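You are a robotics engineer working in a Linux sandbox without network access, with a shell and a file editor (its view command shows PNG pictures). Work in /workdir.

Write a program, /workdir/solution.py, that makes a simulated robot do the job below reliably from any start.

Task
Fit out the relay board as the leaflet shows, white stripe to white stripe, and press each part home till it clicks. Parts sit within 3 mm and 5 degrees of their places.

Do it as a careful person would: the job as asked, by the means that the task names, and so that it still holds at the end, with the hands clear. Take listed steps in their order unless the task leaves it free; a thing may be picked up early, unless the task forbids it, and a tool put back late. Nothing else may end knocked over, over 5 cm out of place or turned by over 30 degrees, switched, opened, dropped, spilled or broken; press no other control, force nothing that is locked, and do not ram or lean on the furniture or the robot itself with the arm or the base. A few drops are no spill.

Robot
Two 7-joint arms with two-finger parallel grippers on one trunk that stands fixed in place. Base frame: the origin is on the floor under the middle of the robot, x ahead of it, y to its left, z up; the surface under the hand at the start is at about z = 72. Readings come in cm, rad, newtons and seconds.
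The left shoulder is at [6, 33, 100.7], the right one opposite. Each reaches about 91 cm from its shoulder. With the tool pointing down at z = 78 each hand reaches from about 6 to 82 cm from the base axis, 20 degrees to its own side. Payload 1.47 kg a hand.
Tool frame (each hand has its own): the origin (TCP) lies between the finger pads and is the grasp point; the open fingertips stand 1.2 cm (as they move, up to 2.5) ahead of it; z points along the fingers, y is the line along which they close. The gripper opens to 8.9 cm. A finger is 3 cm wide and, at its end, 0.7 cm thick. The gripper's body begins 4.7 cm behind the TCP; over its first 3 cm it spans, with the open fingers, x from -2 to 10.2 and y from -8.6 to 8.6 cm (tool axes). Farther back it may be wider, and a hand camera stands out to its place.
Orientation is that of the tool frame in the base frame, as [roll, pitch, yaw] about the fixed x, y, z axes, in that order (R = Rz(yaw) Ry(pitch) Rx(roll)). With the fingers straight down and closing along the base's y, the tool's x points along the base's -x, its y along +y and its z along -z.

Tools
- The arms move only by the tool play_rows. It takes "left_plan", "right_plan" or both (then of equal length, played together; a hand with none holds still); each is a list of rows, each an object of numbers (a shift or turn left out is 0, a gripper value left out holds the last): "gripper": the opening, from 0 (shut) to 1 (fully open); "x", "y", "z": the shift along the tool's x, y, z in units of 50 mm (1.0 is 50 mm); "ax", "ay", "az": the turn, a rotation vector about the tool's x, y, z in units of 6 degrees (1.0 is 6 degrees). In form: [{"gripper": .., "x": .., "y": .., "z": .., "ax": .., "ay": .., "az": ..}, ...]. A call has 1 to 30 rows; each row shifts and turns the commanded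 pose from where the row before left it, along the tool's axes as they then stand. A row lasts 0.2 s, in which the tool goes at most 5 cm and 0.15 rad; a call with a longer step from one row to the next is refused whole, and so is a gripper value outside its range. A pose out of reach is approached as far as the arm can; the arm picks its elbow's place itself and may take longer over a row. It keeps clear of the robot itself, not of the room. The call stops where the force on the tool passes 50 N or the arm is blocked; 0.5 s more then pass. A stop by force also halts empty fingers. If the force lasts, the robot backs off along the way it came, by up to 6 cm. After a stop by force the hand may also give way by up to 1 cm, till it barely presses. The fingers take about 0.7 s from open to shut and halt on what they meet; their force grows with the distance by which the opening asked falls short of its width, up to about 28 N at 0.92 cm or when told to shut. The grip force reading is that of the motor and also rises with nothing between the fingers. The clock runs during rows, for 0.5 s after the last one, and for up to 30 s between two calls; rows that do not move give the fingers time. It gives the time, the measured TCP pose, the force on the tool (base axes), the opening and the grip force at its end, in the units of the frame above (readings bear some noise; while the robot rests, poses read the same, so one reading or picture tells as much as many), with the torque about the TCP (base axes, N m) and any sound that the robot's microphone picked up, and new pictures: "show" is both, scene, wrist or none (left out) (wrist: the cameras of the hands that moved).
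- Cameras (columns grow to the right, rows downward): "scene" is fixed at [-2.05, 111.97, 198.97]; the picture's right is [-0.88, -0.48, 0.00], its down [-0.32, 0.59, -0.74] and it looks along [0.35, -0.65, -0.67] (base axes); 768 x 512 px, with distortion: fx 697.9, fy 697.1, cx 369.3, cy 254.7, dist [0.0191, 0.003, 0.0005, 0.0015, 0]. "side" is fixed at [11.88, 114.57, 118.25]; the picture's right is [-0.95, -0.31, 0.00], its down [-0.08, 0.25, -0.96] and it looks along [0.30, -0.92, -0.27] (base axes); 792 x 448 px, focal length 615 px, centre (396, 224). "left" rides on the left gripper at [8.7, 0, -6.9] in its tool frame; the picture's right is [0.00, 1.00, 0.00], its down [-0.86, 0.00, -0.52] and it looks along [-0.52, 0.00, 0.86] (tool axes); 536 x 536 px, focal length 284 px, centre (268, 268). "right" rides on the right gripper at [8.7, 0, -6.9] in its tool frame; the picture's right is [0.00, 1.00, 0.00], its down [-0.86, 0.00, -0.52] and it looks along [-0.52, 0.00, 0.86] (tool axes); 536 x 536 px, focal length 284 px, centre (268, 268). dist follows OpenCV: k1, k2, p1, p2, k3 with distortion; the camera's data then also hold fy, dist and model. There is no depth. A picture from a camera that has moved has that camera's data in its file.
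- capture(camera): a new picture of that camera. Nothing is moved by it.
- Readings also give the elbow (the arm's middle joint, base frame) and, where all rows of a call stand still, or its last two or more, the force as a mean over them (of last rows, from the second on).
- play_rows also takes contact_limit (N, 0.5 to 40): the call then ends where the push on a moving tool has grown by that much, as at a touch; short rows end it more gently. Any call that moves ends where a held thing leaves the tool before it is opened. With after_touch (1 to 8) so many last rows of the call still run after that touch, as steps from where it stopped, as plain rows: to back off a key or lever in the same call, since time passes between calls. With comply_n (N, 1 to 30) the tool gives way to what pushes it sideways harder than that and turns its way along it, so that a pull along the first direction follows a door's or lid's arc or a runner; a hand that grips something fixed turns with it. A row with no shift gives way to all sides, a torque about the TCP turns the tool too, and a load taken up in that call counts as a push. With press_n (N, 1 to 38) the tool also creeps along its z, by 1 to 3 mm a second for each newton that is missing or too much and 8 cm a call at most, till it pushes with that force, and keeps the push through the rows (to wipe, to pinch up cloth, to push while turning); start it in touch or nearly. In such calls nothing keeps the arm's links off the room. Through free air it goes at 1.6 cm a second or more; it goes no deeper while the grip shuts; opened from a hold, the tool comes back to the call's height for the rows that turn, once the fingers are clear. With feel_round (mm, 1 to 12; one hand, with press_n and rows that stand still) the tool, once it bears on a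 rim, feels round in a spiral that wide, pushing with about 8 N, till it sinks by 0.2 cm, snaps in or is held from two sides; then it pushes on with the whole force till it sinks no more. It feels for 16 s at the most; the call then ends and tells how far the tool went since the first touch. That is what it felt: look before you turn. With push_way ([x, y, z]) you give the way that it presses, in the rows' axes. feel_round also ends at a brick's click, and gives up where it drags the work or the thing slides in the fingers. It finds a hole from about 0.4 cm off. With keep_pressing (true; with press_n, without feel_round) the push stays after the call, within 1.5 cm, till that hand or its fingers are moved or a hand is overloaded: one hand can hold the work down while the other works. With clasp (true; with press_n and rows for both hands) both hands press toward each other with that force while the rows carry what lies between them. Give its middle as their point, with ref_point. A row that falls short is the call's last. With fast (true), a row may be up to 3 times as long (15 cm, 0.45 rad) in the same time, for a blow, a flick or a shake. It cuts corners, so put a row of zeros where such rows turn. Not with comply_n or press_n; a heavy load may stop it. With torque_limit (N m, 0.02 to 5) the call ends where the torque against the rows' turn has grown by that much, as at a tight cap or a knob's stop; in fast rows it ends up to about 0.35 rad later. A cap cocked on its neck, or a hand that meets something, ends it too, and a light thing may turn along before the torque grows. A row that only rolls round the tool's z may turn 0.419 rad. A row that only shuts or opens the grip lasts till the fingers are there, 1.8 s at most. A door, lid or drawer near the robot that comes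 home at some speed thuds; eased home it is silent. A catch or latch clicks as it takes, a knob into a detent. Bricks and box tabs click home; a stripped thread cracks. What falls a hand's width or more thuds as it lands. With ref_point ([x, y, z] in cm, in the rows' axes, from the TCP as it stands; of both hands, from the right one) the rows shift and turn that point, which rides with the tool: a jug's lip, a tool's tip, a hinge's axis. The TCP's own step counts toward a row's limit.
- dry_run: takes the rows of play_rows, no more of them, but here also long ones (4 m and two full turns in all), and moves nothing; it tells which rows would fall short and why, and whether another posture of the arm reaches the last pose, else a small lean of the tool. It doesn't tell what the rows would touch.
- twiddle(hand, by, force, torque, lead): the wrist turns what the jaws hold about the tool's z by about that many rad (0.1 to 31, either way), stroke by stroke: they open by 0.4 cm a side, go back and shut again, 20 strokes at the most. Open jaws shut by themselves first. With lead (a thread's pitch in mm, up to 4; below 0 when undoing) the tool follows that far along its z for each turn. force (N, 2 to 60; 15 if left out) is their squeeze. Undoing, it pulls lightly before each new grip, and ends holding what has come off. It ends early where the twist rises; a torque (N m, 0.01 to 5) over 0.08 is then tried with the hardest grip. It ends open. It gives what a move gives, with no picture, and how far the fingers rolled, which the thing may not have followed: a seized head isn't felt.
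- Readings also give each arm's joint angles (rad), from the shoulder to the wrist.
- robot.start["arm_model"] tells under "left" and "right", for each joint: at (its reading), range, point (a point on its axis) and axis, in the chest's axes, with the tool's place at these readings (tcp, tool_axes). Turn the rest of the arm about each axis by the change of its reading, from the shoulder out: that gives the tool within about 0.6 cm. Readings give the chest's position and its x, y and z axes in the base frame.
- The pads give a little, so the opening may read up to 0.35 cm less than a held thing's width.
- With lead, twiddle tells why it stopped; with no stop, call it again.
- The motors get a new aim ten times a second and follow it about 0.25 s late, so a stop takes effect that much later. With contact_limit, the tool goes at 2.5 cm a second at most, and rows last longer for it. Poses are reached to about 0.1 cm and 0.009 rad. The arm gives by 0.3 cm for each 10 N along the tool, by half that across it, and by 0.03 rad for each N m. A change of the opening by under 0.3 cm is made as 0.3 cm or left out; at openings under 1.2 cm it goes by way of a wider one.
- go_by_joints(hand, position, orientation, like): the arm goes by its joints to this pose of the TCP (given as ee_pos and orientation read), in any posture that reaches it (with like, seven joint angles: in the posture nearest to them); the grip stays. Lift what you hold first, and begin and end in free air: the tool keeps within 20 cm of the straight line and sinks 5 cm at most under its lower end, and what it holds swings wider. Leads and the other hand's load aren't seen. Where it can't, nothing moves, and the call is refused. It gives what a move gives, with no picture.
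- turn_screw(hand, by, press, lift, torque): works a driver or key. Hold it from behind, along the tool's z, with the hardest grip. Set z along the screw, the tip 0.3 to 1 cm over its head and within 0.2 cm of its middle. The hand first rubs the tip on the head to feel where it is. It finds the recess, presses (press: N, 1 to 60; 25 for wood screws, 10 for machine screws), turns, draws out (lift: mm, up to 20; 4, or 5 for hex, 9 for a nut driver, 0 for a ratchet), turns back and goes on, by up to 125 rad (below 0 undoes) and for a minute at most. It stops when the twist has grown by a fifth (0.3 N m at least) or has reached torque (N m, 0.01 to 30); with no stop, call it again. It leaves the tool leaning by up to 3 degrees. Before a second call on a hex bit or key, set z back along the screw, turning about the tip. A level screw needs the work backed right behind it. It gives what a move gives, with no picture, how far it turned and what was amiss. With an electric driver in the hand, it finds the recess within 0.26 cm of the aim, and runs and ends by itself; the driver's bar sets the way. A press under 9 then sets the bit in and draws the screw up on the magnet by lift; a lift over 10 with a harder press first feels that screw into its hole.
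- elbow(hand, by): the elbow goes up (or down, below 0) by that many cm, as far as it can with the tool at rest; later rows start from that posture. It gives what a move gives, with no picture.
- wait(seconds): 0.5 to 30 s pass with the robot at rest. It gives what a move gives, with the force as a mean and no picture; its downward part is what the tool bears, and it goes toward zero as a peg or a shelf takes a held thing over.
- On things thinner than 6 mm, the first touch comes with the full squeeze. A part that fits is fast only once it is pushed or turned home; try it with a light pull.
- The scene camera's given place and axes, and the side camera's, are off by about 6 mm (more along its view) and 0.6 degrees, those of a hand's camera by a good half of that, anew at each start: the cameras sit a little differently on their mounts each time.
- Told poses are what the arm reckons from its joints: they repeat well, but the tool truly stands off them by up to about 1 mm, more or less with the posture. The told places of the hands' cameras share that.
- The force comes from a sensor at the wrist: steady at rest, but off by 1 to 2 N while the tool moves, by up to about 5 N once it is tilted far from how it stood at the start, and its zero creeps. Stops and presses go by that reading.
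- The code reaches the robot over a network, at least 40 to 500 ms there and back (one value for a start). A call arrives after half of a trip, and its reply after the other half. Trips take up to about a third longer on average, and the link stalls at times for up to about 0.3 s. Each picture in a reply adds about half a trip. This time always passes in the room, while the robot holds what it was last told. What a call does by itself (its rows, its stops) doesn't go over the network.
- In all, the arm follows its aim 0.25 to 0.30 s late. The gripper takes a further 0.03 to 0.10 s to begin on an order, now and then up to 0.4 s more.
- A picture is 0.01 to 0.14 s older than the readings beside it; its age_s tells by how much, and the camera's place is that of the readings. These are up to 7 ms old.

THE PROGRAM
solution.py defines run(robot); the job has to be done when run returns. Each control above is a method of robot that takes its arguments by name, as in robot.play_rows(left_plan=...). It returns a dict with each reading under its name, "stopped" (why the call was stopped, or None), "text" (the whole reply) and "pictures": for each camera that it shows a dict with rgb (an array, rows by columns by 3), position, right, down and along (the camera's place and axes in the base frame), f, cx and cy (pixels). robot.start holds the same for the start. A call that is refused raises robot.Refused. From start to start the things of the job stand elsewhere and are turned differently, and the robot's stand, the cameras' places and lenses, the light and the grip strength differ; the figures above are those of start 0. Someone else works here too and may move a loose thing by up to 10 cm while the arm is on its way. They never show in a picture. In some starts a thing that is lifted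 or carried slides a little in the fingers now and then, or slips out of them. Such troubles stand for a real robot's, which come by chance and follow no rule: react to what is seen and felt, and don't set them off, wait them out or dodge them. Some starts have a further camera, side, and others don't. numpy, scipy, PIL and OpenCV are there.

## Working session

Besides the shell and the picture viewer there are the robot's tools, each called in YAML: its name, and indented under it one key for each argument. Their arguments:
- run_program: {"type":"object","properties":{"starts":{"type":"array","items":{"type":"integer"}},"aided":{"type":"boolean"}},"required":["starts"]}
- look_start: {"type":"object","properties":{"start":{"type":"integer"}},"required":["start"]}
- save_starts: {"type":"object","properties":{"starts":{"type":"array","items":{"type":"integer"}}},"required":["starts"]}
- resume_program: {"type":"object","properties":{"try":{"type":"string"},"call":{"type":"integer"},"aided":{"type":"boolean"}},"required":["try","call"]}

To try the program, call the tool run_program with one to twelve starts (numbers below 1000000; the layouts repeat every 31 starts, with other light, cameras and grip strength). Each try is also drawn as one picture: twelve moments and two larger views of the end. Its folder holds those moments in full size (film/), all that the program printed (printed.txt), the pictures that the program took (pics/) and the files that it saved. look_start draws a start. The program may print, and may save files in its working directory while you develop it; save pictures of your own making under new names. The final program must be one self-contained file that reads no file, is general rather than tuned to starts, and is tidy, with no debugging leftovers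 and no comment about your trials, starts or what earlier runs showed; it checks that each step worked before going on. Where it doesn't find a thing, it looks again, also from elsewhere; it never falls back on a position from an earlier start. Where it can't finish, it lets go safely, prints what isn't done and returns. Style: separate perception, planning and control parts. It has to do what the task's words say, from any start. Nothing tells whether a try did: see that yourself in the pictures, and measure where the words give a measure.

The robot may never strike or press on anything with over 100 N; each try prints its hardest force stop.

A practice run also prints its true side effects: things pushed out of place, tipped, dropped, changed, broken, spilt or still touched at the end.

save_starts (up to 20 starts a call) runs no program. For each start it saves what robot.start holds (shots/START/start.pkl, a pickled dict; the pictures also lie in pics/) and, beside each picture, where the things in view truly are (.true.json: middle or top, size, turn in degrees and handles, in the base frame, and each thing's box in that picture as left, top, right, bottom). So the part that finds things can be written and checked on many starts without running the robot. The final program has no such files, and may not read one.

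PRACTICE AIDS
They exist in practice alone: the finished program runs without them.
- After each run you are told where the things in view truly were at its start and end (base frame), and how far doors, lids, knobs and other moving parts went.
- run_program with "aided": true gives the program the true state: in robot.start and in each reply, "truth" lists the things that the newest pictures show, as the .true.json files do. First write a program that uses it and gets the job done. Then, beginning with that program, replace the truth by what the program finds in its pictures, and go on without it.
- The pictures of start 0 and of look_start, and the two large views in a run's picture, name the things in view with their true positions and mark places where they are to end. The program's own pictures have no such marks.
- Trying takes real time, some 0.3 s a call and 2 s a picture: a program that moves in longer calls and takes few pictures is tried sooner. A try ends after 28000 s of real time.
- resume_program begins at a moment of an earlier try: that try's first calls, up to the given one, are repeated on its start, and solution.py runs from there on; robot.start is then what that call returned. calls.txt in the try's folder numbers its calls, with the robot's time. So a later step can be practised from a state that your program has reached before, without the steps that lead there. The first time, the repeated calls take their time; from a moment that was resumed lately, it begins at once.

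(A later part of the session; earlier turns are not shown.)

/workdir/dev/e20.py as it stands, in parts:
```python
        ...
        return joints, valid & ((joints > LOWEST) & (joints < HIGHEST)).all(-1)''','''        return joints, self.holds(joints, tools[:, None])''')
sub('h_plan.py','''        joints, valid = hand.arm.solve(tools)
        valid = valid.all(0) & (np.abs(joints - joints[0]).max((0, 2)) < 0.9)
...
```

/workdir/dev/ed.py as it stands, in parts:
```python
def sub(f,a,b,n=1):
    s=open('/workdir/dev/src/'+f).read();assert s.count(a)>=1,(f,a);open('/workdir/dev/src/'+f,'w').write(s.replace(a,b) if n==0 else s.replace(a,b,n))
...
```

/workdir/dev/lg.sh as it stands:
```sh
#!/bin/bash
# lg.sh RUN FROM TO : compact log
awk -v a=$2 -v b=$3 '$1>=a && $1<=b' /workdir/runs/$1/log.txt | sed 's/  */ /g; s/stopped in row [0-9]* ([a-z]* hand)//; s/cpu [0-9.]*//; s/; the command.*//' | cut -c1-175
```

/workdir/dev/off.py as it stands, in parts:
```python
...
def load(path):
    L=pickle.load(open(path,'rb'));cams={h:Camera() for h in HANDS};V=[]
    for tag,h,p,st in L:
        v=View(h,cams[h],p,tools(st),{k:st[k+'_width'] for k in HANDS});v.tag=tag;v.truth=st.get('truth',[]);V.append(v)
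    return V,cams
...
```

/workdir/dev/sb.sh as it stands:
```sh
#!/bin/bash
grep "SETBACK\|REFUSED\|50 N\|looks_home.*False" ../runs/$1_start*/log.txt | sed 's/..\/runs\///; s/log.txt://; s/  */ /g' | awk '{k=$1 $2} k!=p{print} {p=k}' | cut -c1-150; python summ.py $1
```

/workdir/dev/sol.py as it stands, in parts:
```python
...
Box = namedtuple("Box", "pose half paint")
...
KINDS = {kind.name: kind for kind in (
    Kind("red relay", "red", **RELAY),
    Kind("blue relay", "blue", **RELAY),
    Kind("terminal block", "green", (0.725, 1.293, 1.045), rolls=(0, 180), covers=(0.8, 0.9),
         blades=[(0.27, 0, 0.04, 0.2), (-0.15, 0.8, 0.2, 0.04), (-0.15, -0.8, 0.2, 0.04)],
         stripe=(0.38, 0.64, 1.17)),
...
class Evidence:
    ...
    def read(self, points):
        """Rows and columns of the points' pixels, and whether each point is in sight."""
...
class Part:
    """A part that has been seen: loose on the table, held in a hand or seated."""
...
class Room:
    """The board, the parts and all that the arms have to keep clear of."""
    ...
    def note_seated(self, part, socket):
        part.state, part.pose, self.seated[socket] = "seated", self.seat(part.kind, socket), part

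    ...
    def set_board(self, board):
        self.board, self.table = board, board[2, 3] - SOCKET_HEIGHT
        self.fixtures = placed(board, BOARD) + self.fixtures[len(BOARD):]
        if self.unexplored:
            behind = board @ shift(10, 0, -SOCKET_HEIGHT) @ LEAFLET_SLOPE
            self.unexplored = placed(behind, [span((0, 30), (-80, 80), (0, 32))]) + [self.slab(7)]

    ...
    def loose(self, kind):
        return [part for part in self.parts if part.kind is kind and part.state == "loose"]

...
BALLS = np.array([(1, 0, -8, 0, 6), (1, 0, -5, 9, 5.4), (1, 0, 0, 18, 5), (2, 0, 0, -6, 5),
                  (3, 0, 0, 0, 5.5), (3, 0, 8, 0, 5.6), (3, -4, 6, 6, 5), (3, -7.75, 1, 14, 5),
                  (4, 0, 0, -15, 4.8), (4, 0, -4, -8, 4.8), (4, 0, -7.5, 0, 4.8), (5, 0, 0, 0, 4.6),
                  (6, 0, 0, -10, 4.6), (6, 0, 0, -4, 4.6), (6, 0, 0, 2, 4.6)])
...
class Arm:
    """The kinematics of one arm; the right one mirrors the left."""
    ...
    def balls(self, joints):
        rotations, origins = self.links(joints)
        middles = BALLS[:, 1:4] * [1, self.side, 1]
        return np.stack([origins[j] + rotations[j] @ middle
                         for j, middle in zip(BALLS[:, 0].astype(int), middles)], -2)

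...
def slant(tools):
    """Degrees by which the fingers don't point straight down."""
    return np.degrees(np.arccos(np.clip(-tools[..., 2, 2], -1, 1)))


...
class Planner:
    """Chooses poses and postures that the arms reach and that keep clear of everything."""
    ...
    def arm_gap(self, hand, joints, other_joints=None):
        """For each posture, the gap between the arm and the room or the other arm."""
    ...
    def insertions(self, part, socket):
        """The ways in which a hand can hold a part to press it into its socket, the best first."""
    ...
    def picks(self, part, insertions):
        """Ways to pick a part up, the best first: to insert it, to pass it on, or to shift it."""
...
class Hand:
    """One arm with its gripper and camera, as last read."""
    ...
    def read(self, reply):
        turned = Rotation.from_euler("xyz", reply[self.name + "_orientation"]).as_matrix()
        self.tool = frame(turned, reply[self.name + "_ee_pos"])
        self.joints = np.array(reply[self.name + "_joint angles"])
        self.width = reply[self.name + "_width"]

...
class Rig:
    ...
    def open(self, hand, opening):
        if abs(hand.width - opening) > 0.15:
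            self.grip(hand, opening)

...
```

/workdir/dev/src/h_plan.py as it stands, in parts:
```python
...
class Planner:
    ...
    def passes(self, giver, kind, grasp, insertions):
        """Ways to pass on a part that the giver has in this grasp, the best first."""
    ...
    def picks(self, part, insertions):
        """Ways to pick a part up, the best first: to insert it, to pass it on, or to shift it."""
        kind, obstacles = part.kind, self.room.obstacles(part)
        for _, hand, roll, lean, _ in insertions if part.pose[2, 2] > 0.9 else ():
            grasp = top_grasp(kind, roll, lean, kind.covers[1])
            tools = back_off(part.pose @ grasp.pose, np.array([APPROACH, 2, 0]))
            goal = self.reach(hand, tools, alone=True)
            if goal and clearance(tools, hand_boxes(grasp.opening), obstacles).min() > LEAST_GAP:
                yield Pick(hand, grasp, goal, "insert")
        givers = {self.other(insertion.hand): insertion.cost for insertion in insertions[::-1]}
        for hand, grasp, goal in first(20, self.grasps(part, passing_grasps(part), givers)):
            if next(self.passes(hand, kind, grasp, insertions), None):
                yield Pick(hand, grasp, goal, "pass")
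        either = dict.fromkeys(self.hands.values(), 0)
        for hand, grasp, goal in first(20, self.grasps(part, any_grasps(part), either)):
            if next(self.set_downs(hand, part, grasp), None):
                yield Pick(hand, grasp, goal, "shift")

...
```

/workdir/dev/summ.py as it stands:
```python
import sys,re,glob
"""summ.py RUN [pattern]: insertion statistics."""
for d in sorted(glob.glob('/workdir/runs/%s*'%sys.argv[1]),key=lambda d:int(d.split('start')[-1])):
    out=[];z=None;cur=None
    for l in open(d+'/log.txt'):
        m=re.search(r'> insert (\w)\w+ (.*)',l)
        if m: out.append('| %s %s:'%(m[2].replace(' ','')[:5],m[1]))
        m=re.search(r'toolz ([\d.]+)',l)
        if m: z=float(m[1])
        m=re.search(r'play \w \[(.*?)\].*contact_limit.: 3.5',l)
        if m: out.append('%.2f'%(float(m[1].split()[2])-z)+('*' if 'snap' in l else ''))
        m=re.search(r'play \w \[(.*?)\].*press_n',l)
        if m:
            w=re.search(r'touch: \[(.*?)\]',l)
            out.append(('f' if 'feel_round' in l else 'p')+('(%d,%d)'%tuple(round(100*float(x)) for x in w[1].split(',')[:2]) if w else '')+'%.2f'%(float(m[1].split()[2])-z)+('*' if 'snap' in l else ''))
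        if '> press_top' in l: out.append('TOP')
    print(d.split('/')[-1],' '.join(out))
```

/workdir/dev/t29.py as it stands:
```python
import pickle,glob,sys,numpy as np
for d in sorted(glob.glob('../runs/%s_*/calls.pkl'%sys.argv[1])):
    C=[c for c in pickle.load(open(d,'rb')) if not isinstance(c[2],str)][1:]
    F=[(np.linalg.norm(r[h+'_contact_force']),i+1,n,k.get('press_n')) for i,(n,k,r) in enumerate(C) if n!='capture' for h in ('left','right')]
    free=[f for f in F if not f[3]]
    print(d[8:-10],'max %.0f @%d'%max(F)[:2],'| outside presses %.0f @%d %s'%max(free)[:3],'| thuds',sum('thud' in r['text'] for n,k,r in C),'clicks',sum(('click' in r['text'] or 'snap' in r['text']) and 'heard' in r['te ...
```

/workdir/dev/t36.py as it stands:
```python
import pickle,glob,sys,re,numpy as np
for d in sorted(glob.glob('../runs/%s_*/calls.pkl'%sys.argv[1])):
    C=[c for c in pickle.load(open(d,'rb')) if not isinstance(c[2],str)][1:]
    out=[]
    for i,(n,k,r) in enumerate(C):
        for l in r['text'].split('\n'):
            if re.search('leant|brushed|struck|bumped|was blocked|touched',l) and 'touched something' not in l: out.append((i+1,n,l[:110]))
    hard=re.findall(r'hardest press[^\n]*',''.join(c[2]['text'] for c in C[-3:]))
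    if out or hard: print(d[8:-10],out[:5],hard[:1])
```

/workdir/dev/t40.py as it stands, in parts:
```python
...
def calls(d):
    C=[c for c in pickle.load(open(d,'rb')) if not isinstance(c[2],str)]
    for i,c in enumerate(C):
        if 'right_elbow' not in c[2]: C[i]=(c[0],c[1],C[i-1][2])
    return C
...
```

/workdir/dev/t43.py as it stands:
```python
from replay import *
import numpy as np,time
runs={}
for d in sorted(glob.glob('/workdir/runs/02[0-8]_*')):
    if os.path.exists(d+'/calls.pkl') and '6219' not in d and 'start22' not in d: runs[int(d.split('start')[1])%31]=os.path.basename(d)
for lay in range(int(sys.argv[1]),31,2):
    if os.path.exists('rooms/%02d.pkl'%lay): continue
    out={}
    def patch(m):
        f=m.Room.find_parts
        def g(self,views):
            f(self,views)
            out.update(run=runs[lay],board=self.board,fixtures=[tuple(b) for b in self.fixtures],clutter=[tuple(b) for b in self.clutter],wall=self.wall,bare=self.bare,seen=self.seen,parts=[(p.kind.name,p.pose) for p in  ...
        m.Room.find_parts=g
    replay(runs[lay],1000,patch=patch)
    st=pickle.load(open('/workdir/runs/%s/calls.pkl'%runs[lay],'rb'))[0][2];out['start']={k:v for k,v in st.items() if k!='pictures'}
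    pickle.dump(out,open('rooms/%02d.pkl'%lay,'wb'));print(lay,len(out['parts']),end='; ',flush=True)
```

```bash
cd /workdir/dev; timeout 200 python t43.py 0; cat > t44.py <<'E'
"""t44.py SRC : plans every part in every cached room"""
import pickle,glob,sys,types,time,numpy as np
np.set_printoptions(precision=1,suppress=True,linewidth=200)
m=types.ModuleType('m');sys.modules['m']=m
exec(''.join(open(f).read()+'\n' for f in sorted(glob.glob(sys.argv[1]+'/*.py'))),m.__dict__)
new=hasattr(m.Arm,'follow');res={}
for f in sorted(glob.glob('rooms/*.pkl')):
    R=pickle.load(open(f,'rb'));room=m.Room(np.random.default_rng(0));hands={h:m.Hand(h,R['start']) for h in m.HANDS}
    P=m.Planner(room,hands);room.set_board(R['board']);room.fixtures=[m.Box(*b) for b in R['fixtures']];room.clutter=[m.Box(*b) for b in R['clutter']]
    room.unexplored=[];room.bare,room.seen=R['bare'],R['seen'];room.wall=round(R['board'][1,3])-48+(1.5 if new else 0)
    room.parts=[m.Part(m.KINDS[k],p) for k,p in R['parts']]
    for h in hands.values(): g=P.rests[h];h.tool=h.aim=g.tool;h.joints=g.joints
    out=[];t=time.time()
    for name,socket in m.LEAFLET_ORDER:
        L=room.loose(m.KINDS[name])
        if not L: continue
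        part=L[0];ins=P.insertions(part,socket);p=next(P.picks(part,ins),None)
        out.append('%s%s%02.0f/%.1f'%(p.purpose[0],p.hand.name[0].upper(),m.slant(p.goal.tool),p.goal.cost) if p else 'NONE')
        room.note_seated(part,socket)
    print(f[6:8],*out,'restgap %.1f'%P.arm_gap(hands['right'],hands['right'].joints),'%.0fs'%(time.time()-t),flush=True)
E
(timeout 500 python t44.py src_028 > /tmp/p0.txt 2>&1 &); timeout 500 python t44.py src > /tmp/p1.txt 2>&1; sleep 2; paste -d'\n' /tmp/p0.txt /tmp/p1.txt
```

```text
30 7; 00 pR00/1.0 pR01/0.0 pL05/1.1 pL01/0.0 pR02/0.0 sL00/0.0 pR04/0.0 restgap 10.1 6s
00 pR00/1.0 pR01/0.0 pL05/1.1 pL01/0.0 pR02/0.0 sL00/0.0 pR04/0.0 restgap 1.9 8s
01 pR00/0.1 pL05/0.0 pR02/0.0 pL16/0.0 pR01/0.0 sR15/0.0 sR15/0.0 restgap 0.2 11s
01 pR00/0.2 pL05/0.0 pR20/0.0 pL16/0.0 pR01/0.0 sR15/0.0 sR15/0.0 restgap 1.9 13s
02 pR01/0.1 pR00/0.0 pL01/0.0 pR13/0.0 pL02/0.0 pL01/0.0 pL09/0.2 restgap 10.1 4s
02 pR01/0.1 pR00/0.0 pL01/0.0 pR13/0.0 pR02/0.0 pL01/0.0 pL09/0.2 restgap 1.9 6s
03 pR01/0.0 pL00/0.0 pL00/0.0 pL05/0.2 sL15/0.0 sR00/0.5 sR15/0.0 restgap 0.2 12s
03 pR01/0.0 pL00/0.0 pL00/0.0 pL05/0.2 sL15/0.0 sR00/0.5 sR15/0.0 restgap 1.9 14s
04 pR12/0.2 pL01/0.0 pR01/0.3 pL01/0.2 pL02/0.0 pL02/0.0 pR06/0.0 restgap 0.2 4s
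04 pR16/0.1 pL01/0.0 pR01/0.4 pL05/0.0 pL02/0.0 pL02/0.0 pR16/0.0 restgap 1.9 7s
05 pR11/0.0 pL00/0.0 pL01/0.0 pR00/0.0 pR01/0.0 pR03/0.0 pL02/0.0 restgap 0.2 3s
05 pR11/0.0 pL00/0.0 pL01/0.0 pR00/0.0 pR01/0.0 pR03/0.0 pL02/0.0 restgap 1.9 6s
06 pR00/0.7 pL00/0.2 pL01/0.0 pL01/0.1 pR01/0.0 pL02/0.2 pR12/0.0 restgap 10.2 4s
06 pR00/0.7 pL00/0.2 pL01/0.0 pL01/0.0 pR01/0.0 pL06/0.1 pR12/0.0 restgap 11.9 7s
07 pL05/0.1 pL07/0.0 pL01/0.0 sR00/0.0 pL01/0.0 sR15/0.0 pL11/0.1 restgap 15.2 12s
07 pL05/0.1 pL07/0.0 pL01/0.0 sR00/0.0 pL01/0.0 sR15/0.0 pL11/0.1 restgap 16.9 13s
08 pR01/0.0 pR01/0.0 pL01/0.0 pL00/0.2 pR03/0.0 pL02/0.0 pL01/0.0 restgap 5.2 4s
08 pR01/0.2 pR01/0.0 pL01/0.0 pL10/0.2 pR03/0.0 pL02/0.0 pL01/0.0 restgap 6.9 7s
09 pR02/0.1 pR01/0.0 pL01/0.0 pL01/0.4 pR01/0.0 pL32/0.0 pR21/0.8 restgap 3.4 5s
09 pR02/0.1 pR01/0.0 pL01/0.0 pL01/0.4 pR01/0.0 pL32/0.0 pR21/0.8 restgap 1.9 7s
10 pR01/0.0 pL01/0.0 pL14/0.0 pL00/0.0 pL19/0.0 pL33/0.1 pR28/0.0 restgap 5.2 5s
10 pR01/0.0 pL01/0.0 pL14/0.0 pL00/0.0 pL19/0.0 pR33/0.0 pR28/0.0 restgap 6.9 7s
11 pR01/0.0 pR01/0.0 pR01/0.2 pL02/0.5 pL01/0.0 pR02/0.0 pR05/0.0 restgap 6.7 4s
11 pR01/0.0 pR01/0.0 pR01/0.2 pL05/0.3 pL01/0.0 pR02/0.0 pR05/0.1 restgap 1.9 7s
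12 pR01/0.0 pR01/0.0 pL02/0.0 pL06/0.2 pL02/0.0 pR02/0.0 pL02/0.0 restgap 0.2 4s
12 pR01/0.0 pR01/0.0 pL02/0.0 pL06/0.2 pL02/0.0 pR02/0.0 pL02/0.0 restgap 1.9 6s
13 pR01/0.2 pR02/0.0 pL08/0.0 pL01/0.2 pR02/0.0 pL19/0.0 pL00/0.0 restgap 10.2 5s
13 pR06/0.2 pR02/0.0 pL08/0.0 pL01/0.3 pR02/0.0 pL19/0.0 pL00/0.0 restgap 11.9 7s
14 pR01/0.0 pL00/0.0 pR21/0.3 pL01/0.3 pR02/0.0 pL03/0.0 restgap 5.2 4s
14 pR01/0.0 pL00/0.0 pR21/0.3 pL05/0.0 pR02/0.0 pL03/0.0 restgap 6.9 6s
15 pR01/0.0 pR00/0.0 pL01/0.0 pL05/0.0 pL02/0.0 pL18/0.0 pR26/0.4 restgap 0.2 5s
15 pR01/0.0 pR00/0.0 pL01/0.0 pL05/0.0 pL02/0.0 pL18/0.0 pR26/0.3 restgap 1.9 6s
16 pL02/0.0 pR01/0.0 pL10/0.0 pR05/0.0 pR02/0.0 sL00/0.0 pR01/0.4 restgap 5.2 7s
16 pL02/0.0 pR01/0.0 pL10/0.0 pR05/0.0 pR02/0.0 sL00/0.0 pR09/0.0 restgap 6.9 9s
17 pR06/0.1 pR01/0.0 pR02/0.0 pL02/0.0 pR01/0.0 pL01/0.0 pL02/0.0 restgap 0.2 4s
17 pR06/0.0 pR01/0.0 pR02/0.0 pL02/0.0 pR01/0.0 pL01/0.0 pL02/0.0 restgap 1.9 7s
18 pR00/0.0 pL00/0.0 pR02/0.0 pL05/0.0 pR01/0.0 pL32/0.0 pR04/0.0 restgap 10.1 5s
18 pR00/0.0 pR00/0.0 pR02/0.0 pL01/0.1 pL01/0.0 pL32/0.0 pR08/0.1 restgap 1.9 8s
19 pR06/0.0 pR02/0.7 pL00/0.0 pR13/0.0 sR15/0.0 pR03/0.0 pL03/0.0 restgap 15.1 7s
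19 pR01/0.3 pR02/0.8 pL00/0.0 pR13/0.0 sR15/0.0 pR03/0.0 pL03/0.0 restgap 6.9 9s
20 pR03/0.2 pR11/0.7 pL01/0.0 sR00/0.0 pL01/0.0 pR03/0.3 pR08/0.0 restgap 16.7 9s
20 pR02/0.2 pR11/0.7 pL01/0.0 sR00/0.0 pL01/0.0 pR03/0.3 pR08/0.0 restgap 11.9 12s
21 pR16/0.0 pL01/0.0 pL01/0.0 pL01/0.0 pL00/0.0 pL01/0.0 pR03/0.0 restgap 15.1 4s
21 pR16/0.0 pL01/0.0 pL01/0.0 pL01/0.0 pL00/0.0 pL01/0.0 pR03/0.0 restgap 6.9 6s
22 pR01/0.1 pL01/1.2 pL01/0.0 pL01/0.0 sL15/0.0 pL02/0.0 pR06/0.1 restgap 5.2 6s
22 pR01/0.1 pL01/1.1 pL01/0.0 pL01/0.0 sL15/0.0 pL02/0.0 pR06/0.1 restgap 6.9 8s
23 pR01/0.5 pL01/0.1 pR01/0.0 pL02/0.0 pL05/0.4 pR04/0.1 pL02/0.0 restgap 5.2 4s
23 pR05/1.0 pL01/0.1 pR01/0.0 pL02/0.0 pL05/0.4 pR02/0.0 pL02/0.0 restgap 6.9 6s
24 pR17/0.0 pR01/0.0 pL09/0.0 pR02/0.0 pL01/0.0 sL00/0.0 pL02/0.0 restgap 0.2 6s
24 pR17/0.0 pR01/0.0 pL09/0.0 pR02/0.0 pL01/0.0 sL00/0.0 pL02/0.0 restgap 1.9 7s
25 pR01/0.2 pR05/0.0 pL01/0.1 pL00/0.0 pL02/0.0 sL15/0.0 pR01/0.0 restgap 0.2 7s
25 pR06/0.0 pR05/0.0 pL01/0.1 pL00/0.0 pL02/0.0 sL15/0.0 pR01/0.0 restgap 1.9 8s
26 pR06/0.0 pR14/0.1 pL00/0.2 pL10/0.0 pR01/0.0 sL15/0.0 pL01/0.0 restgap 3.4 6s
26 pR06/0.0 pR14/0.1 pL10/0.1 pL10/0.0 pR01/0.0 sL15/0.0 pL01/0.0 restgap 1.9 7s
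27 pR02/0.0 pL02/0.0 pL01/0.0 pL10/0.2 sL00/0.0 pL05/0.0 pR00/0.0 restgap 10.1 7s
27 pR02/0.1 pL02/0.0 pL01/0.0 pL10/0.1 sL00/0.0 pL05/0.0 pR00/0.0 restgap 1.9 7s
28 pR01/0.0 pR06/0.0 pL01/0.0 pL00/0.0 pL00/0.5 sL15/0.0 sR00/0.0 restgap 0.2 11s
28 pR01/0.0 pR06/0.0 pL01/0.0 pL00/0.0 pL00/0.5 sL15/0.0 sR00/0.0 restgap 1.9 9s
29 pR00/0.1 pL01/0.0 pL04/0.0 pL00/0.1 sL15/0.0 pR09/0.1 pR02/0.0 restgap 5.2 7s
29 pR00/0.1 pL01/0.0 pL04/0.0 pL00/0.0 sR15/0.0 pR09/0.1 pR02/0.0 restgap 6.9 7s
30 pL18/0.0 pL01/0.0 pR08/0.0 sR00/0.1 pL02/0.0 pR02/0.0 pR05/0.0 restgap 19.4 8s
30 pR23/0.0 pL01/0.0 pR08/0.0 pL12/4.5 pL02/0.0 pR02/0.0 pR05/0.0 restgap 11.9 5s
```

```bash
cd /workdir/dev; cat > e22.py <<'E'
from ed import *
sub('h_plan.py','''            if next(self.passes(hand, kind, grasp, insertions), None):''','''            if goal.cost < 3 and next(self.passes(hand, kind, grasp, insertions), None):''')
E
python e22.py; python build.py dev; ls ../runs/028_start6219; sed -n 470,475p ../runs/028_start6219/calls.txt | cut -c1-400; echo 'python t36.py $1' >> sb.sh
```

```text
calls.pkl
calls.txt
film
film.png
fits0.jpg
fits1.jpg
fits2.jpg
fits3.jpg
fits4.jpg
fits5.jpg
log.txt
pics
printed.txt
solution.py
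470 1060.1 s capture
471 1062.7 s go_by_joints
472 1063.0 s capture
473 1067.2 s go_by_joints
474 1073.8 s go_by_joints
475 1079.8 s go_by_joints
```

run_program:
  starts: [6219,31016,22,9330,9301,9304,9309,9323]
  aided: true

```text
start 6219: the program ran to its end; ended at 619 s after 293 calls; force stops 0; side effects: none; picture: runs/029_start6219/film.png
truly, at the start (base frame, cm): red relay middle [46.9, -29.7, 73.4], turned -26.0 degrees; blue relay middle [46.1, 8.2, 73.4], turned -71.0 degrees; blue relay middle [61.0, -20.3, 73.9], turned -90.0 degrees; blue relay middle [72.2, -27.6, 73.4], turned -5.0 degrees; terminal block middle [52.2, -3.4, 73.0], turned -155.0 degrees; yellow fuse middle [38.0, 12.3, 72.5], turned 81.0 degrees; large capacitor middle [41.2, -2.0, 73.5], turned -94.0 degrees; left parts holder middle [58.0, 15.5, 72.8], turned -90.0 degrees; right parts holder middle [58.0, -29.5, 72.8], turned -90.0 degrees; new coil middle [56.5, 37.5, 74.5], turned -65.0 degrees; leaflet middle [85.2, -2.3, 85.3], turned -88.0 degrees
truly, at the end (base frame, cm): red relay middle [64.5, 1.1, 75.5], turned -90.0 degrees; blue relay middle [64.5, -4.3, 75.5], turned -90.0 degrees; blue relay middle [64.4, -15.1, 75.5], turned -90.0 degrees; blue relay middle [64.5, -9.7, 75.5], turned -90.0 degrees; terminal block middle [57.9, -0.2, 75.2], turned -90.0 degrees; yellow fuse middle [57.9, -7.0, 75.2], turned 90.0 degrees; large capacitor middle [57.9, -13.8, 76.1], turned -90.0 degrees; new coil middle [56.5, 37.5, 74.5], turned -65.0 degrees; right parts holder middle [58.0, -29.5, 72.8], turned -90.0 degrees; left parts holder middle [58.0, 15.5, 72.8], turned -90.0 degrees
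All parts are pressed home.

start 31016: the program ran to its end; ended at 872 s after 416 calls; force stops 0; side effects: none; picture: runs/029_start31016/film.png
truly, at the start (base frame, cm): red relay middle [36.9, -10.1, 73.4], turned 80.0 degrees; blue relay middle [47.0, 3.5, 73.4], turned 3.0 degrees; blue relay middle [68.2, 14.8, 73.4], turned 157.0 degrees; blue relay middle [58.6, -39.3, 73.4], turned -149.0 degrees; terminal block middle [34.8, 5.7, 72.7], turned -168.0 degrees; yellow fuse middle [52.1, -6.4, 72.7], turned -155.0 degrees; large capacitor middle [37.3, -27.7, 73.5], turned -118.0 degrees; left parts holder middle [58.0, 15.5, 72.8], turned -90.0 degrees; right parts holder middle [58.0, -29.5, 72.8], turned -90.0 degrees; new coil middle [56.5, 37.5, 74.5], turned -65.0 degrees
truly, at the end (base frame, cm): red relay middle [64.5, 1.1, 75.5], turned -90.0 degrees; blue relay middle [64.4, -4.2, 75.6], turned -90.0 degrees; blue relay middle [64.5, -9.7, 75.5], turned -90.0 degrees; blue relay middle [64.5, -15.1, 75.5], turned -90.0 degrees; terminal block middle [57.9, -0.2, 75.2], turned -90.0 degrees; yellow fuse middle [57.9, -7.0, 75.2], turned 90.0 degrees; large capacitor middle [57.9, -13.8, 76.1], turned -91.0 degrees; new coil middle [56.5, 37.5, 74.5], turned -65.0 degrees; right parts holder middle [58.0, -29.5, 72.8], turned -90.0 degrees; left parts holder middle [58.0, 15.5, 72.8], turned -90.0 degrees
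MAIN: the red relay has moved
MAIN: the red relay slipped out of the left hand
COIL 2: something is in the way above COIL 2
COIL 2: the blue relay slipped out of the left hand
FUSE: the fingers missed the fuse
FUSE: the fingers missed the fuse
All parts are pressed home.

start 22: the program ran to its end; ended at 870 s after 379 calls; force stops 0; side effects: none; picture: runs/029_start22/film.png
truly, at the start (base frame, cm): red relay middle [49.6, -26.7, 73.4], turned 155.0 degrees; blue relay middle [51.7, 8.6, 73.4], turned 131.0 degrees; blue relay middle [67.6, 28.6, 73.4], turned -169.0 degrees; blue relay middle [51.6, -13.4, 73.4], turned -45.0 degrees; terminal block middle [72.9, 7.8, 72.7], turned -151.0 degrees; yellow fuse middle [53.4, -6.8, 72.5], turned -96.0 degrees; large capacitor middle [74.2, -22.5, 73.5], turned 114.0 degrees; right parts holder middle [63.0, -29.5, 72.8], turned -90.0 degrees; left parts holder middle [63.0, 15.5, 72.8], turned -90.0 degrees; new coil middle [61.5, 37.5, 74.5], turned -65.0 degrees
truly, at the end (base frame, cm): red relay middle [69.5, 1.1, 75.5], turned -90.0 degrees; blue relay middle [69.5, -15.1, 75.5], turned -90.0 degrees; blue relay middle [69.5, -9.7, 75.5], turned -91.0 degrees; blue relay middle [69.5, -4.3, 75.5], turned -90.0 degrees; terminal block middle [62.9, -0.2, 75.2], turned -90.0 degrees; yellow fuse middle [62.9, -7.0, 75.2], turned -90.0 degrees; large capacitor middle [62.9, -13.8, 76.1], turned -90.0 degrees; new coil middle [61.5, 37.5, 74.5], turned -65.0 degrees; right parts holder middle [63.0, -29.5, 72.8], turned -90.0 degrees; star knob middle [61.2, 60.0, 80.3], turned -90.0 degrees; left parts holder middle [63.0, 15.5, 72.8], turned -90.0 degrees; coil clamp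 middle [66.5, 60.0, 79.9], turned -90.0 degrees
24 V IN: the terminal block slipped out of the left hand
4700 uF: the capacitor slipped out of the right hand
4700 uF: the capacitor slipped out of the right hand
4700 uF: the capacitor slipped out of the left hand
All parts are pressed home.

start 9330: the program ran to its end; ended at 655 s after 296 calls; force stops 0; side effects: none; picture: runs/029_start9330/film.png
truly, at the start (base frame, cm): red relay middle [52.6, -13.8, 73.8], turned 157.0 degrees; blue relay middle [46.9, -7.6, 73.4], turned 112.0 degrees; blue relay middle [70.4, -25.0, 73.7], turned 0.0 degrees; blue relay middle [46.4, -30.4, 73.4], turned 170.0 degrees; terminal block middle [71.3, 15.6, 72.7], turned -100.0 degrees; yellow fuse middle [50.1, 19.5, 72.5], turned -126.0 degrees; large capacitor middle [73.2, -11.2, 73.5], turned -4.0 degrees; left parts holder middle [58.0, 10.5, 72.8], turned -90.0 degrees; new coil middle [56.5, 32.5, 74.5], turned -65.0 degrees; right parts holder middle [58.0, -34.5, 72.8], turned -90.0 degrees; star knob middle [56.2, 55.0, 80.3], turned -90.0 degrees; coil clamp middle [61.5, 55.0, 79.9], turned -90.0 degrees; star knob middle [66.8, 55.0, 80.3], turned -90.0 degrees
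truly, at the end (base frame, cm): red relay middle [64.5, -3.9, 75.5], turned -90.0 degrees; blue relay middle [64.5, -9.2, 75.5], turned -90.0 degrees; blue relay middle [64.5, -14.7, 75.5], turned -89.0 degrees; blue relay middle [64.5, -20.0, 75.5], turned -90.0 degrees; terminal block middle [57.9, -5.2, 75.2], turned -90.0 degrees; yellow fuse middle [57.9, -12.0, 75.2], turned 90.0 degrees; large capacitor middle [57.9, -18.8, 76.1], turned -90.0 degrees; new coil middle [56.5, 32.5, 74.5], turned -65.0 degrees; right parts holder middle [58.0, -34.5, 72.8], turned -90.0 degrees; star knob middle [56.2, 55.0, 80.3], turned -90.0 degrees; coil clamp middle [61.5, 55.0, 79.9], turned -90.0 degrees; burnt coil middle [61.5, 55.0, 76.1], turned -90.0 degrees; left parts holder middle [58.0, 10.5, 72.8], turned -90.0 degrees; star knob middle [66.8, 55.0, 80.3], turned -90.0 degrees
All parts are pressed home.

start 9301: the program ran to its end; ended at 665 s after 320 calls; force stops 0; side effects: none; picture: runs/029_start9301/film.png
truly, at the start (base frame, cm): red relay middle [68.9, -17.9, 73.4], turned -8.0 degrees; blue relay middle [65.2, 11.3, 73.9], turned 90.0 degrees; blue relay middle [70.2, 13.2, 73.5], turned 82.0 degrees; blue relay middle [63.8, -38.2, 73.4], turned 52.0 degrees; terminal block middle [45.9, -2.4, 72.7], turned 65.0 degrees; yellow fuse middle [70.6, 2.8, 72.8], turned 121.0 degrees; large capacitor middle [61.4, -17.2, 73.5], turned -84.0 degrees; left parts holder middle [58.0, 20.5, 72.8], turned -90.0 degrees; right parts holder middle [58.0, -24.5, 72.8], turned -90.0 degrees; new coil middle [56.5, 42.5, 74.5], turned -65.0 degrees
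truly, at the end (base frame, cm): red relay middle [64.5, 6.1, 75.5], turned -90.0 degrees; blue relay middle [64.5, -10.1, 75.5], turned -90.0 degrees; blue relay middle [64.5, 0.7, 75.5], turned -90.0 degrees; blue relay middle [64.5, -4.6, 75.6], turned -90.0 degrees; terminal block middle [57.9, 4.8, 75.2], turned -90.0 degrees; yellow fuse middle [57.9, -2.0, 75.2], turned -90.0 degrees; large capacitor middle [57.9, -8.8, 76.1], turned -90.0 degrees; new coil middle [56.5, 42.5, 74.5], turned -65.0 degrees; right parts holder middle [58.0, -24.5, 72.8], turned -90.0 degrees; left parts holder middle [58.0, 20.5, 72.8], turned -90.0 degrees; star knob middle [56.2, 65.0, 80.3], turned -90.0 degrees; coil clamp middle [61.5, 65.0, 79.9], turned -90.0 degrees
All parts are pressed home.

start 9304: the program ran to its end; ended at 755 s after 334 calls; force stops 0; side effects: none; picture: runs/029_start9304/film.png
truly, at the start (base frame, cm): red relay middle [52.6, -14.9, 73.7], turned 179.0 degrees; blue relay middle [37.9, 13.0, 73.4], turned -174.0 degrees; blue relay middle [43.8, 1.8, 73.4], turned 37.0 degrees; blue relay middle [72.4, -21.8, 73.4], turned -10.0 degrees; terminal block middle [52.6, 34.0, 72.7], turned 137.0 degrees; yellow fuse middle [73.7, 26.5, 72.5], turned 14.0 degrees; large capacitor middle [52.8, -40.7, 73.5], turned -34.0 degrees; left parts holder middle [58.0, 20.5, 72.8], turned -90.0 degrees; new coil middle [56.5, 42.5, 74.5], turned -65.0 degrees; right parts holder middle [58.0, -24.5, 72.8], turned -90.0 degrees; leaflet middle [87.6, 0.6, 85.3], turned -91.0 degrees
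truly, at the end (base frame, cm): red relay middle [64.5, 6.1, 75.5], turned -90.0 degrees; blue relay middle [64.5, -10.1, 75.5], turned -90.0 degrees; blue relay middle [64.5, 0.7, 75.5], turned -90.0 degrees; blue relay middle [64.5, -4.6, 75.5], turned -90.0 degrees; terminal block middle [57.9, 4.8, 75.2], turned -91.0 degrees; yellow fuse middle [57.9, -2.0, 75.2], turned 90.0 degrees; large capacitor middle [57.9, -8.8, 76.1], turned -90.0 degrees; new coil middle [56.5, 42.5, 74.5], turned -65.0 degrees; right parts holder middle [58.0, -24.5, 72.8], turned -90.0 degrees; left parts holder middle [58.0, 20.5, 72.8], turned -90.0 degrees
MAIN: the red relay slipped out of the right hand
MAIN: the red relay slipped out of the right hand
COIL 3: the blue relay has moved
All parts are pressed home.

start 9309: the program ran to its end; ended at 581 s after 290 calls; force stops 0; side effects: none; picture: runs/029_start9309/film.png
truly, at the start (base frame, cm): red relay middle [71.4, -38.6, 73.4], turned -158.0 degrees; blue relay middle [47.5, 11.1, 73.4], turned -121.0 degrees; blue relay middle [46.2, 32.5, 73.4], turned 109.0 degrees; blue relay middle [52.5, -3.5, 73.4], turned -168.0 degrees; terminal block middle [49.5, 2.2, 72.7], turned 172.0 degrees; yellow fuse middle [66.4, 10.6, 73.0], turned 179.0 degrees; large capacitor middle [70.3, -14.9, 73.9], turned -177.0 degrees; right parts holder middle [63.0, -24.5, 72.8], turned -90.0 degrees; left parts holder middle [63.0, 20.5, 72.8], turned -90.0 degrees; new coil middle [61.5, 42.5, 74.5], turned -65.0 degrees
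truly, at the end (base frame, cm): red relay middle [69.6, 6.1, 75.5], turned -90.0 degrees; blue relay middle [69.5, -4.7, 75.5], turned -90.0 degrees; blue relay middle [69.5, -10.1, 75.5], turned -90.0 degrees; blue relay middle [69.4, 0.7, 75.5], turned -90.0 degrees; terminal block middle [62.9, 4.8, 75.2], turned -90.0 degrees; yellow fuse middle [62.9, -1.9, 75.2], turned 90.0 degrees; large capacitor middle [62.9, -8.8, 76.1], turned -90.0 degrees; new coil middle [61.5, 42.5, 74.5], turned -65.0 degrees; right parts holder middle [63.0, -24.5, 72.8], turned -90.0 degrees; left parts holder middle [63.0, 20.5, 72.8], turned -90.0 degrees
MAIN: there is no way to take the red relay
All parts are pressed home.

start 9323: the program ran to its end; ended at 637 s after 273 calls; force stops 0; side effects: none; picture: runs/029_start9323/film.png
truly, at the start (base frame, cm): red relay middle [46.4, -24.1, 73.4], turned 0.0 degrees; blue relay middle [54.1, 27.5, 73.4], turned -146.0 degrees; blue relay middle [43.7, -17.5, 73.4], turned 91.0 degrees; blue relay middle [60.7, -39.6, 73.4], turned -54.0 degrees; terminal block middle [78.4, 21.4, 72.7], turned 26.0 degrees; yellow fuse middle [39.7, -7.5, 72.5], turned 60.0 degrees; large capacitor middle [46.4, -2.0, 73.5], turned -25.0 degrees; right parts holder middle [58.0, -29.5, 72.8], turned -90.0 degrees; left parts holder middle [58.0, 15.5, 72.8], turned -90.0 degrees; new coil middle [56.5, 37.5, 74.5], turned -65.0 degrees
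truly, at the end (base frame, cm): red relay middle [64.5, 1.1, 75.5], turned -90.0 degrees; blue relay middle [64.5, -15.1, 75.5], turned -90.0 degrees; blue relay middle [64.5, -4.3, 75.5], turned -90.0 degrees; blue relay middle [64.5, -9.7, 75.5], turned -90.0 degrees; terminal block middle [57.9, -0.2, 75.2], turned -90.0 degrees; yellow fuse middle [57.9, -7.0, 75.2], turned 90.0 degrees; large capacitor middle [57.9, -13.8, 76.1], turned -90.0 degrees; new coil middle [56.5, 37.5, 74.5], turned -65.0 degrees; right parts holder middle [58.0, -29.5, 72.8], turned -90.0 degrees; left parts holder middle [58.0, 15.5, 72.8], turned -90.0 degrees
All parts are pressed home.
```

```bash
cd /workdir/dev; ./sb.sh 029; python t29.py 029; cat > t45.py <<'E'
import pickle,glob,sys,re,numpy as np,sol as m
for d in sorted(glob.glob('../runs/%s_*/calls.pkl'%sys.argv[1])):
    C=[c for c in pickle.load(open(d,'rb')) if not isinstance(c[2],str)];arm=m.Arm(-1,C[0][2]['chest position']);lay=int(d[:-10].split('start')[1])%31
    wall=round(pickle.load(open('rooms/%02d.pkl'%lay,'rb'))['board'][1,3])-48
    I=[i for i,c in enumerate(C) if 'right_elbow' in c[2]];Q=np.array([C[i][2]['right_joint angles'] for i in I]);G=(arm.balls(Q)[...,1]-m.BALLS[:,4]).min(1)-wall
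    mid=(arm.balls(np.linspace(Q[:-1],Q[1:],12))[...,1]-m.BALLS[:,4]).min((0,2))-wall
    print(d[8:-10],'wall gap %.1f @%d, on the way %.1f @%d'%(G.min(),I[G.argmin()],mid.min(),I[mid.argmin()+1]),'short',sum('out of reach' in c[2].get('text','') for c in C))
E
python t45.py 029
```

```text
029_start22/178 411.5 < SETBACK pick the terminal block slipped out of the left hand
029_start22/196 455.8 REFUSED go_by_joints it found no way there; nothing moved
029_start22/266 605.6 < SETBACK present the capacitor slipped out of the right hand
029_start22/295 669.4 < SETBACK insert the capacitor slipped out of the right hand
029_start22/328 753.4 < SETBACK present the capacitor slipped out of the left hand
029_start31016/ 45 110.5 < SETBACK pick the red relay has moved
029_start31016/ 73 171.6 < SETBACK insert the red relay slipped out of the left hand
029_start31016/168 375.8 < SETBACK line_up something is in the way above COIL 2
029_start31016/193 424.0 < SETBACK insert the blue relay slipped out of the left hand
029_start31016/309 661.1 < SETBACK pick the fingers missed the fuse
029_start31016/321 686.2 < SETBACK pick the fingers missed the fuse
029_start9304/ 50 124.2 < SETBACK present the red relay slipped out of the right hand
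029_start9304/ 66 162.7 < SETBACK pick the red relay slipped out of the right hand
029_start9304/184 420.9 < SETBACK pick the blue relay has moved
029_start9309/ 42 102.8 < SETBACK pick there is no way to take the red relay
029_start22 | MAIN l: 0.81 f(-3,2)0.05* | COIL1 r: 0.76 f(5,-3)-0.02* | COIL2 r: 0.80 f(-20,-8)0.00* | COIL3 r: 0.89 f(-1,6)-0.04* | 24VIN r: 0.12 f(-6,-10)-0.04* | FUSE l: 0.87 f(3,-5)0.00* | 4700u r: | 4700u r: 0.90 f(4,0)0.01*
029_start6219 | MAIN l: 0.70 f(-20,9)-0.04* | COIL1 r: 0.75 f(1,2)0.01* | COIL2 l: 0.93 f(1,-3)0.07* | COIL3 l: 0.86 f(-28,2)0.11* | 24VIN l: 0.12 f(-12,3)-0.01* | FUSE l: 0.89 f(13,-4)-0.01* | 4700u r: 1.03 f(4,-1)0.07*
029_start9301 | MAIN l: 0.87 f(-4,-2)0.00* | COIL1 r: 0.73 f(1,-2)-0.10* | COIL2 l: 0.82 f(-12,18)0.06* | COIL3 r: 0.79 f(9,10)0.01* | 24VIN l: 0.99 f(-17,-3)0.00* | FUSE l: 0.90 f(6,-5)-0.02* | 4700u r: 0.90 f(0,3)0.03*
029_start9304 | MAIN l: 0.87 f(3,6)0.10* | COIL1 r: 0.80 f(-1,5)0.03* | COIL2 l: 0.76 f(-17,6)0.06* | COIL3 r: 0.80 f(0,7)0.03* | 24VIN r: 0.22 f(-12,-6)0.05* | FUSE r: 0.86 f(17,0)-0.09* | 4700u l: 0.91 f(-1,-2)0.02*
029_start9309 | MAIN l: 0.74 f(1,-1)-0.01* | COIL1 l: 0.80 f(-27,2)0.06* | COIL2 r: 0.76 f(0,9)0.00* | COIL3 r: 0.81 f(3,4)0.04* | 24VIN l: 0.21 f(-12,2)0.06* | FUSE r: 0.85 f(6,-3)-0.05* | 4700u l: 0.90 f(-2,-2)0.01*
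029_start9323 | MAIN l: 0.68 f(-25,7)-0.10* | COIL1 r: 0.86 f(3,4)0.09* | COIL2 l: 0.75 f(0,-2)-0.03* | COIL3 r: 0.90 f(0,6)0.09* | 24VIN r: 0.93 f(-9,-10)-0.04* | FUSE l: 0.95 f(9,3)0.04* | 4700u r: 0.97 f(1,1)0.08*
029_start9330 | MAIN r: 0.82 f(-1,-3)0.00* | COIL1 r: 0.81 f(6,1)0.07* | COIL2 l: 0.91 f(2,-2)0.08* | COIL3 r: 1.23 f(2,10)0.12* | 24VIN r: 0.21 f(-12,-7)0.05* | FUSE r: 0.89 f(12,-1)0.03* | 4700u l: 0.96 f(-3,-2)0.02*
029_start31016 | MAIN l: | MAIN r: 0.86 f(-1,-1)0.10* | COIL1 l: 0.92 f(-20,12)0.22* | COIL2 r: | COIL2 l: | COIL2 r: 0.96 f(2,1)0.04* | COIL3 r: 0.97 f(7,3)0.14* | 24VIN l: 0.18 f(-16,-2)0.02* | FUSE l: 0.93 f(9,-5)-0.01* | 4700u l: 1.06 f(9,2)0.10*
029_start22 max 3 @353 | outside presses 3 @353 play_rows | thuds 1 clicks 7
029_start31016 max 7 @320 | outside presses 7 @320 play_rows | thuds 0 clicks 7
029_start6219 max 3 @86 | outside presses 3 @86 play_rows | thuds 0 clicks 7
029_start9301 max 3 @111 | outside presses 3 @111 play_rows | thuds 0 clicks 7
029_start9304 max 2 @251 | outside presses 2 @250 play_rows | thuds 0 clicks 7
029_start9309 max 2 @208 | outside presses 2 @222 play_rows | thuds 0 clicks 7
029_start9323 max 3 @186 | outside presses 3 @186 go_by_joints | thuds 0 clicks 7
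029_start9330 max 2 @264 | outside presses 2 @264 go_by_joints | thuds 0 clicks 7
029_start22 wall gap 2.2 @0, on the way 2.2 @1 short 0
029_start31016 wall gap 1.5 @0, on the way 1.5 @1 short 0
029_start6219 wall gap 5.8 @29, on the way 5.8 @29 short 0
029_start9301 wall gap 0.1 @0, on the way 0.1 @1 short 0
029_start9304 wall gap 0.2 @0, on the way 0.2 @1 short 0
029_start9309 wall gap 0.9 @0, on the way 0.9 @1 short 0
029_start9323 wall gap 2.4 @0, on the way 2.4 @1 short 0
029_start9330 wall gap 0.0 @0, on the way 0.0 @1 short 0
```

```bash
cd /workdir/dev; ./lg.sh 029_start31016 156 176; echo; ./lg.sh 029_start31016 302 334 | grep -v "recover\|attempt"
```

```text
156 354.0 . go_b l [44.98 2.05 81.98] F [-1. -1. 1.] w 2.81 dq 0.06 
157 355.2 . play r [ 35.96 -32.96 97.98] F [-0. 0. -0.] w 8.89 
158 357.8 . go_b r [44.99 -6.13 88.18] F [-0. -0. 0.] w 8.89 dq 0.05 
158 357.8 < present Pass(roll 90 lean 0) 
160 357.8 near blue relay 2v [45.21 -0.62 81.76] sup 0.37 merit 0.29 False err [ 0.3 -0.37 0.05] dyaw -169 tilt 55.6 (true 53)
160 357.8 load moved [-0. 0.52 0.08] [-9.49 -0.01 -0.06] err [ 0.02 -0.2 -0.01] dyaw 180 tilt 54.5 (true 53)
161 360.4 . play r [44.97 -6.13 88.19] F [ 0. -0. -0.] w 4.03 
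162 363.8 . play r [44.99 -2.61 83.28] F [-0. -0. 0.] w 4.03 {'contact_limit': 6} 
163 365.0 . play r [44.98 -2.62 83.28] F [-1. -0. 0.] w 2.81 
164 366.1 . play l [45.03 2.06 81.97] F [-1. -0. 1.] w 3.93 
165 367.3 . play l [44.99 5.55 86.92] F [-1. -0. 1.] w 3.93 
165 367.3 < pass_on right 
165 367.3 > insert right COIL 2
166 369.5 . go_b l [35.97 33.02 98.03] F [-0. 0. -0.] w 3.93 dq 0.03 
167 373.7 . go_b r [64.46 -9.73 84.62] F [ 0. -0. -0.] w 2.81 dq 0.04 
167 373.7 > line_up right COIL 2
168 375.8 . play r [64.47 -9.74 80.73] F [ 0. -0. -0.] w 0.0 {'contact_limit': 6} : the held thing left the tool
168 375.8 < SETBACK line_up something is in the way above COIL 2
168 375.8 < SETBACK insert something is in the way above COIL 2
168 375.8 < SETBACK attempt something is in the way above COIL 2
168 375.8 > recover
169 376.8 . play r [64.4 -9.79 84.58] F [ 0. 0. -0.] w 0.0 
169 376.8 < recover 
169 376.8 > attempt blue relay COIL 2
169 376.8 > pick blue relay@[ 58.1 -39.58 73.36] 
169 376.8 > inspect blue relay@[ 58.1 -39.58 73.36] right
170 378.8 . play r [64.47 -9.72 84.66] F [ 0. 0. -0.] w 8.89 
171 382.8 . go_b r [ 58.14 -39.37 82.34] F [ 0. -0. 0.] w 8.89 dq 0.02 
173 388.9 . go_b r [ 58.31 -39.67 82.31] F [ 0. -0. -0.] w 8.89 dq 0.04 
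174 388.9 near blue relay 2v [ 58.11 -39.58 73.43] sup 0.75 merit 2.21 True err [-0.02 0.01 0.04] dyaw -0 tilt 90.8 (true 90)
174 388.9 anyhow blue relay 2v [ 58.11 -39.58 73.43] sup 0.75 merit 2.21 True err [-0.02 0.01 0.04] dyaw -0 tilt 90.8 (true 90)
174 388.9 < inspect 
175 391.6 . play r [ 58.31 -39.66 82.31] F [ 0. 0. -0.] w 3.93 
176 394.8 . go_b r [ 58.95 -39.17 81.62] F [ 0. 0. -0.] w 3.93 dq 0.02 

302 645.5 near fuse 2v [51.83 -5.87 72.89] sup 0.70 merit 2.35 True err [-0.04 0.04 0.23] dyaw 91 tilt 94.5 (true 92)
302 645.5 anyhow fuse 2v [51.83 -5.87 72.89] sup 0.70 merit 2.35 True err [-0.04 0.04 0.23] dyaw 91 tilt 94.5 (true 92)
302 645.5 < inspect 
303 650.9 . go_b l [35.99 32.99 97.96] F [ 1. -0. -0.] w 8.89 dq 0.01 
304 651.7 . play r [ 35.98 -32.94 97.96] F [0. 0. 0.] w 3.41 
305 654.7 . go_b r [49.35 -4.96 80.97] F [-0. 0. 0.] w 3.41 dq 0.01 
307 658.0 . play r [50.64 -5.82 75.13] F [ 0. 0. -0.] w 3.41 {'contact_limit': 6} 
308 659.4 . play r [50.69 -5.6 75.51] F [-2. 1. 6.] w 0.0 
309 661.1 . play r [50.68 -5.62 75.53] F [-0. 0. -0.] w 3.48 
309 661.1 < SETBACK pick the fingers missed the fuse
310 662.1 . play r [49.25 -4.91 80.99] F [ 0. -0. -0.] w 3.48 
310 662.1 > pick fuse@[51.85 -5.84 72.86] 
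310 662.1 > inspect fuse@[51.85 -5.84 72.86] right
311 665.8 . play r [49.32 -4.97 80.97] F [ 0. 0. -0.] w 8.89 
312 670.2 . go_b r [52.09 -5.74 81.79] F [ 0. 0. -0.] w 8.89 dq 0.01 
314 673.1 . go_b r [51.83 -6.04 81.84] F [ 0. -0. -0.] w 8.89 dq 0.02 
315 673.1 near fuse 2v [52.29 -6.65 72.81] sup 0.78 merit 2.33 True err [-0.07 0.06 0.05] dyaw 90 tilt 94.3 (true 92)
315 673.1 anyhow fuse 2v [52.29 -6.65 72.81] sup 0.78 merit 2.33 True err [-0.07 0.06 0.05] dyaw 90 tilt 94.3 (true 92)
315 673.1 < inspect 
316 677.1 . play r [51.83 -6.03 81.84] F [ 0. -0. -0.] w 3.51 
317 679.6 . go_b r [50.13 -5.56 80.94] F [0. 0. 0.] w 3.51 dq 0.01 
319 682.9 . play r [51.27 -6.46 75.22] F [ 0. 0. -0.] w 3.51 {'contact_limit': 6} 
320 684.1 . play r [51.26 -6.18 75.6 ] F [-2. 2. 7.] w 0.0 
321 686.2 . play r [51.25 -6.22 75.63] F [-0. 0. -0.] w 3.48 
321 686.2 < SETBACK pick the fingers missed the fuse
322 687.4 . play r [50. -5.58 80.97] F [-0. 0. 0.] w 3.48 
322 687.4 > pick fuse@[52.19 -6.68 72.9 ] 
322 687.4 > inspect fuse@[52.19 -6.68 72.9 ] right
323 691.0 . play r [49.98 -5.56 81.04] F [ 0. -0. 0.] w 8.89 
324 692.3 . go_b r [52.37 -6.58 81.85] F [ 0. -0. -0.] w 8.89 dq 0.00 
326 695.3 . go_b r [52.21 -6.88 81.83] F [ 0. 0. -0.] w 8.89 dq 0.01 
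327 695.3 near fuse 2v [52.3 -7.52 72.78] sup 0.77 merit 2.30 True err [-0.07 0.08 0.03] dyaw 90 tilt 94.4 (true 92)
327 695.3 anyhow fuse 2v [52.3 -7.52 72.78] sup 0.77 merit 2.30 True err [-0.07 0.08 0.03] dyaw 90 tilt 94.4 (true 92)
327 695.3 < inspect 
328 702.6 . go_b r [ 36. -33.02 98.01] F [0. 0. 0.] w 8.89 dq 0.04 
329 703.8 . play l [35.99 33.01 97.97] F [ 0. -0. -0.] w 4.6 
330 710.2 . go_b l [54.68 -6.79 80.38] F [-0. -1. 0.] w 4.6 dq 0.02 
332 713.5 . play l [51.89 -8.04 75.32] F [-1. -0. 0.] w 4.6 {'contact_limit': 6} 
333 715.0 . play l [51.91 -8.06 75.44] F [-1. -0. 3.] w 2.31 
334 716.5 . play l [51.96 -8.04 76.86] F [-0. -0. 0.] w 2.29 {'contact_limit': 12} 
```

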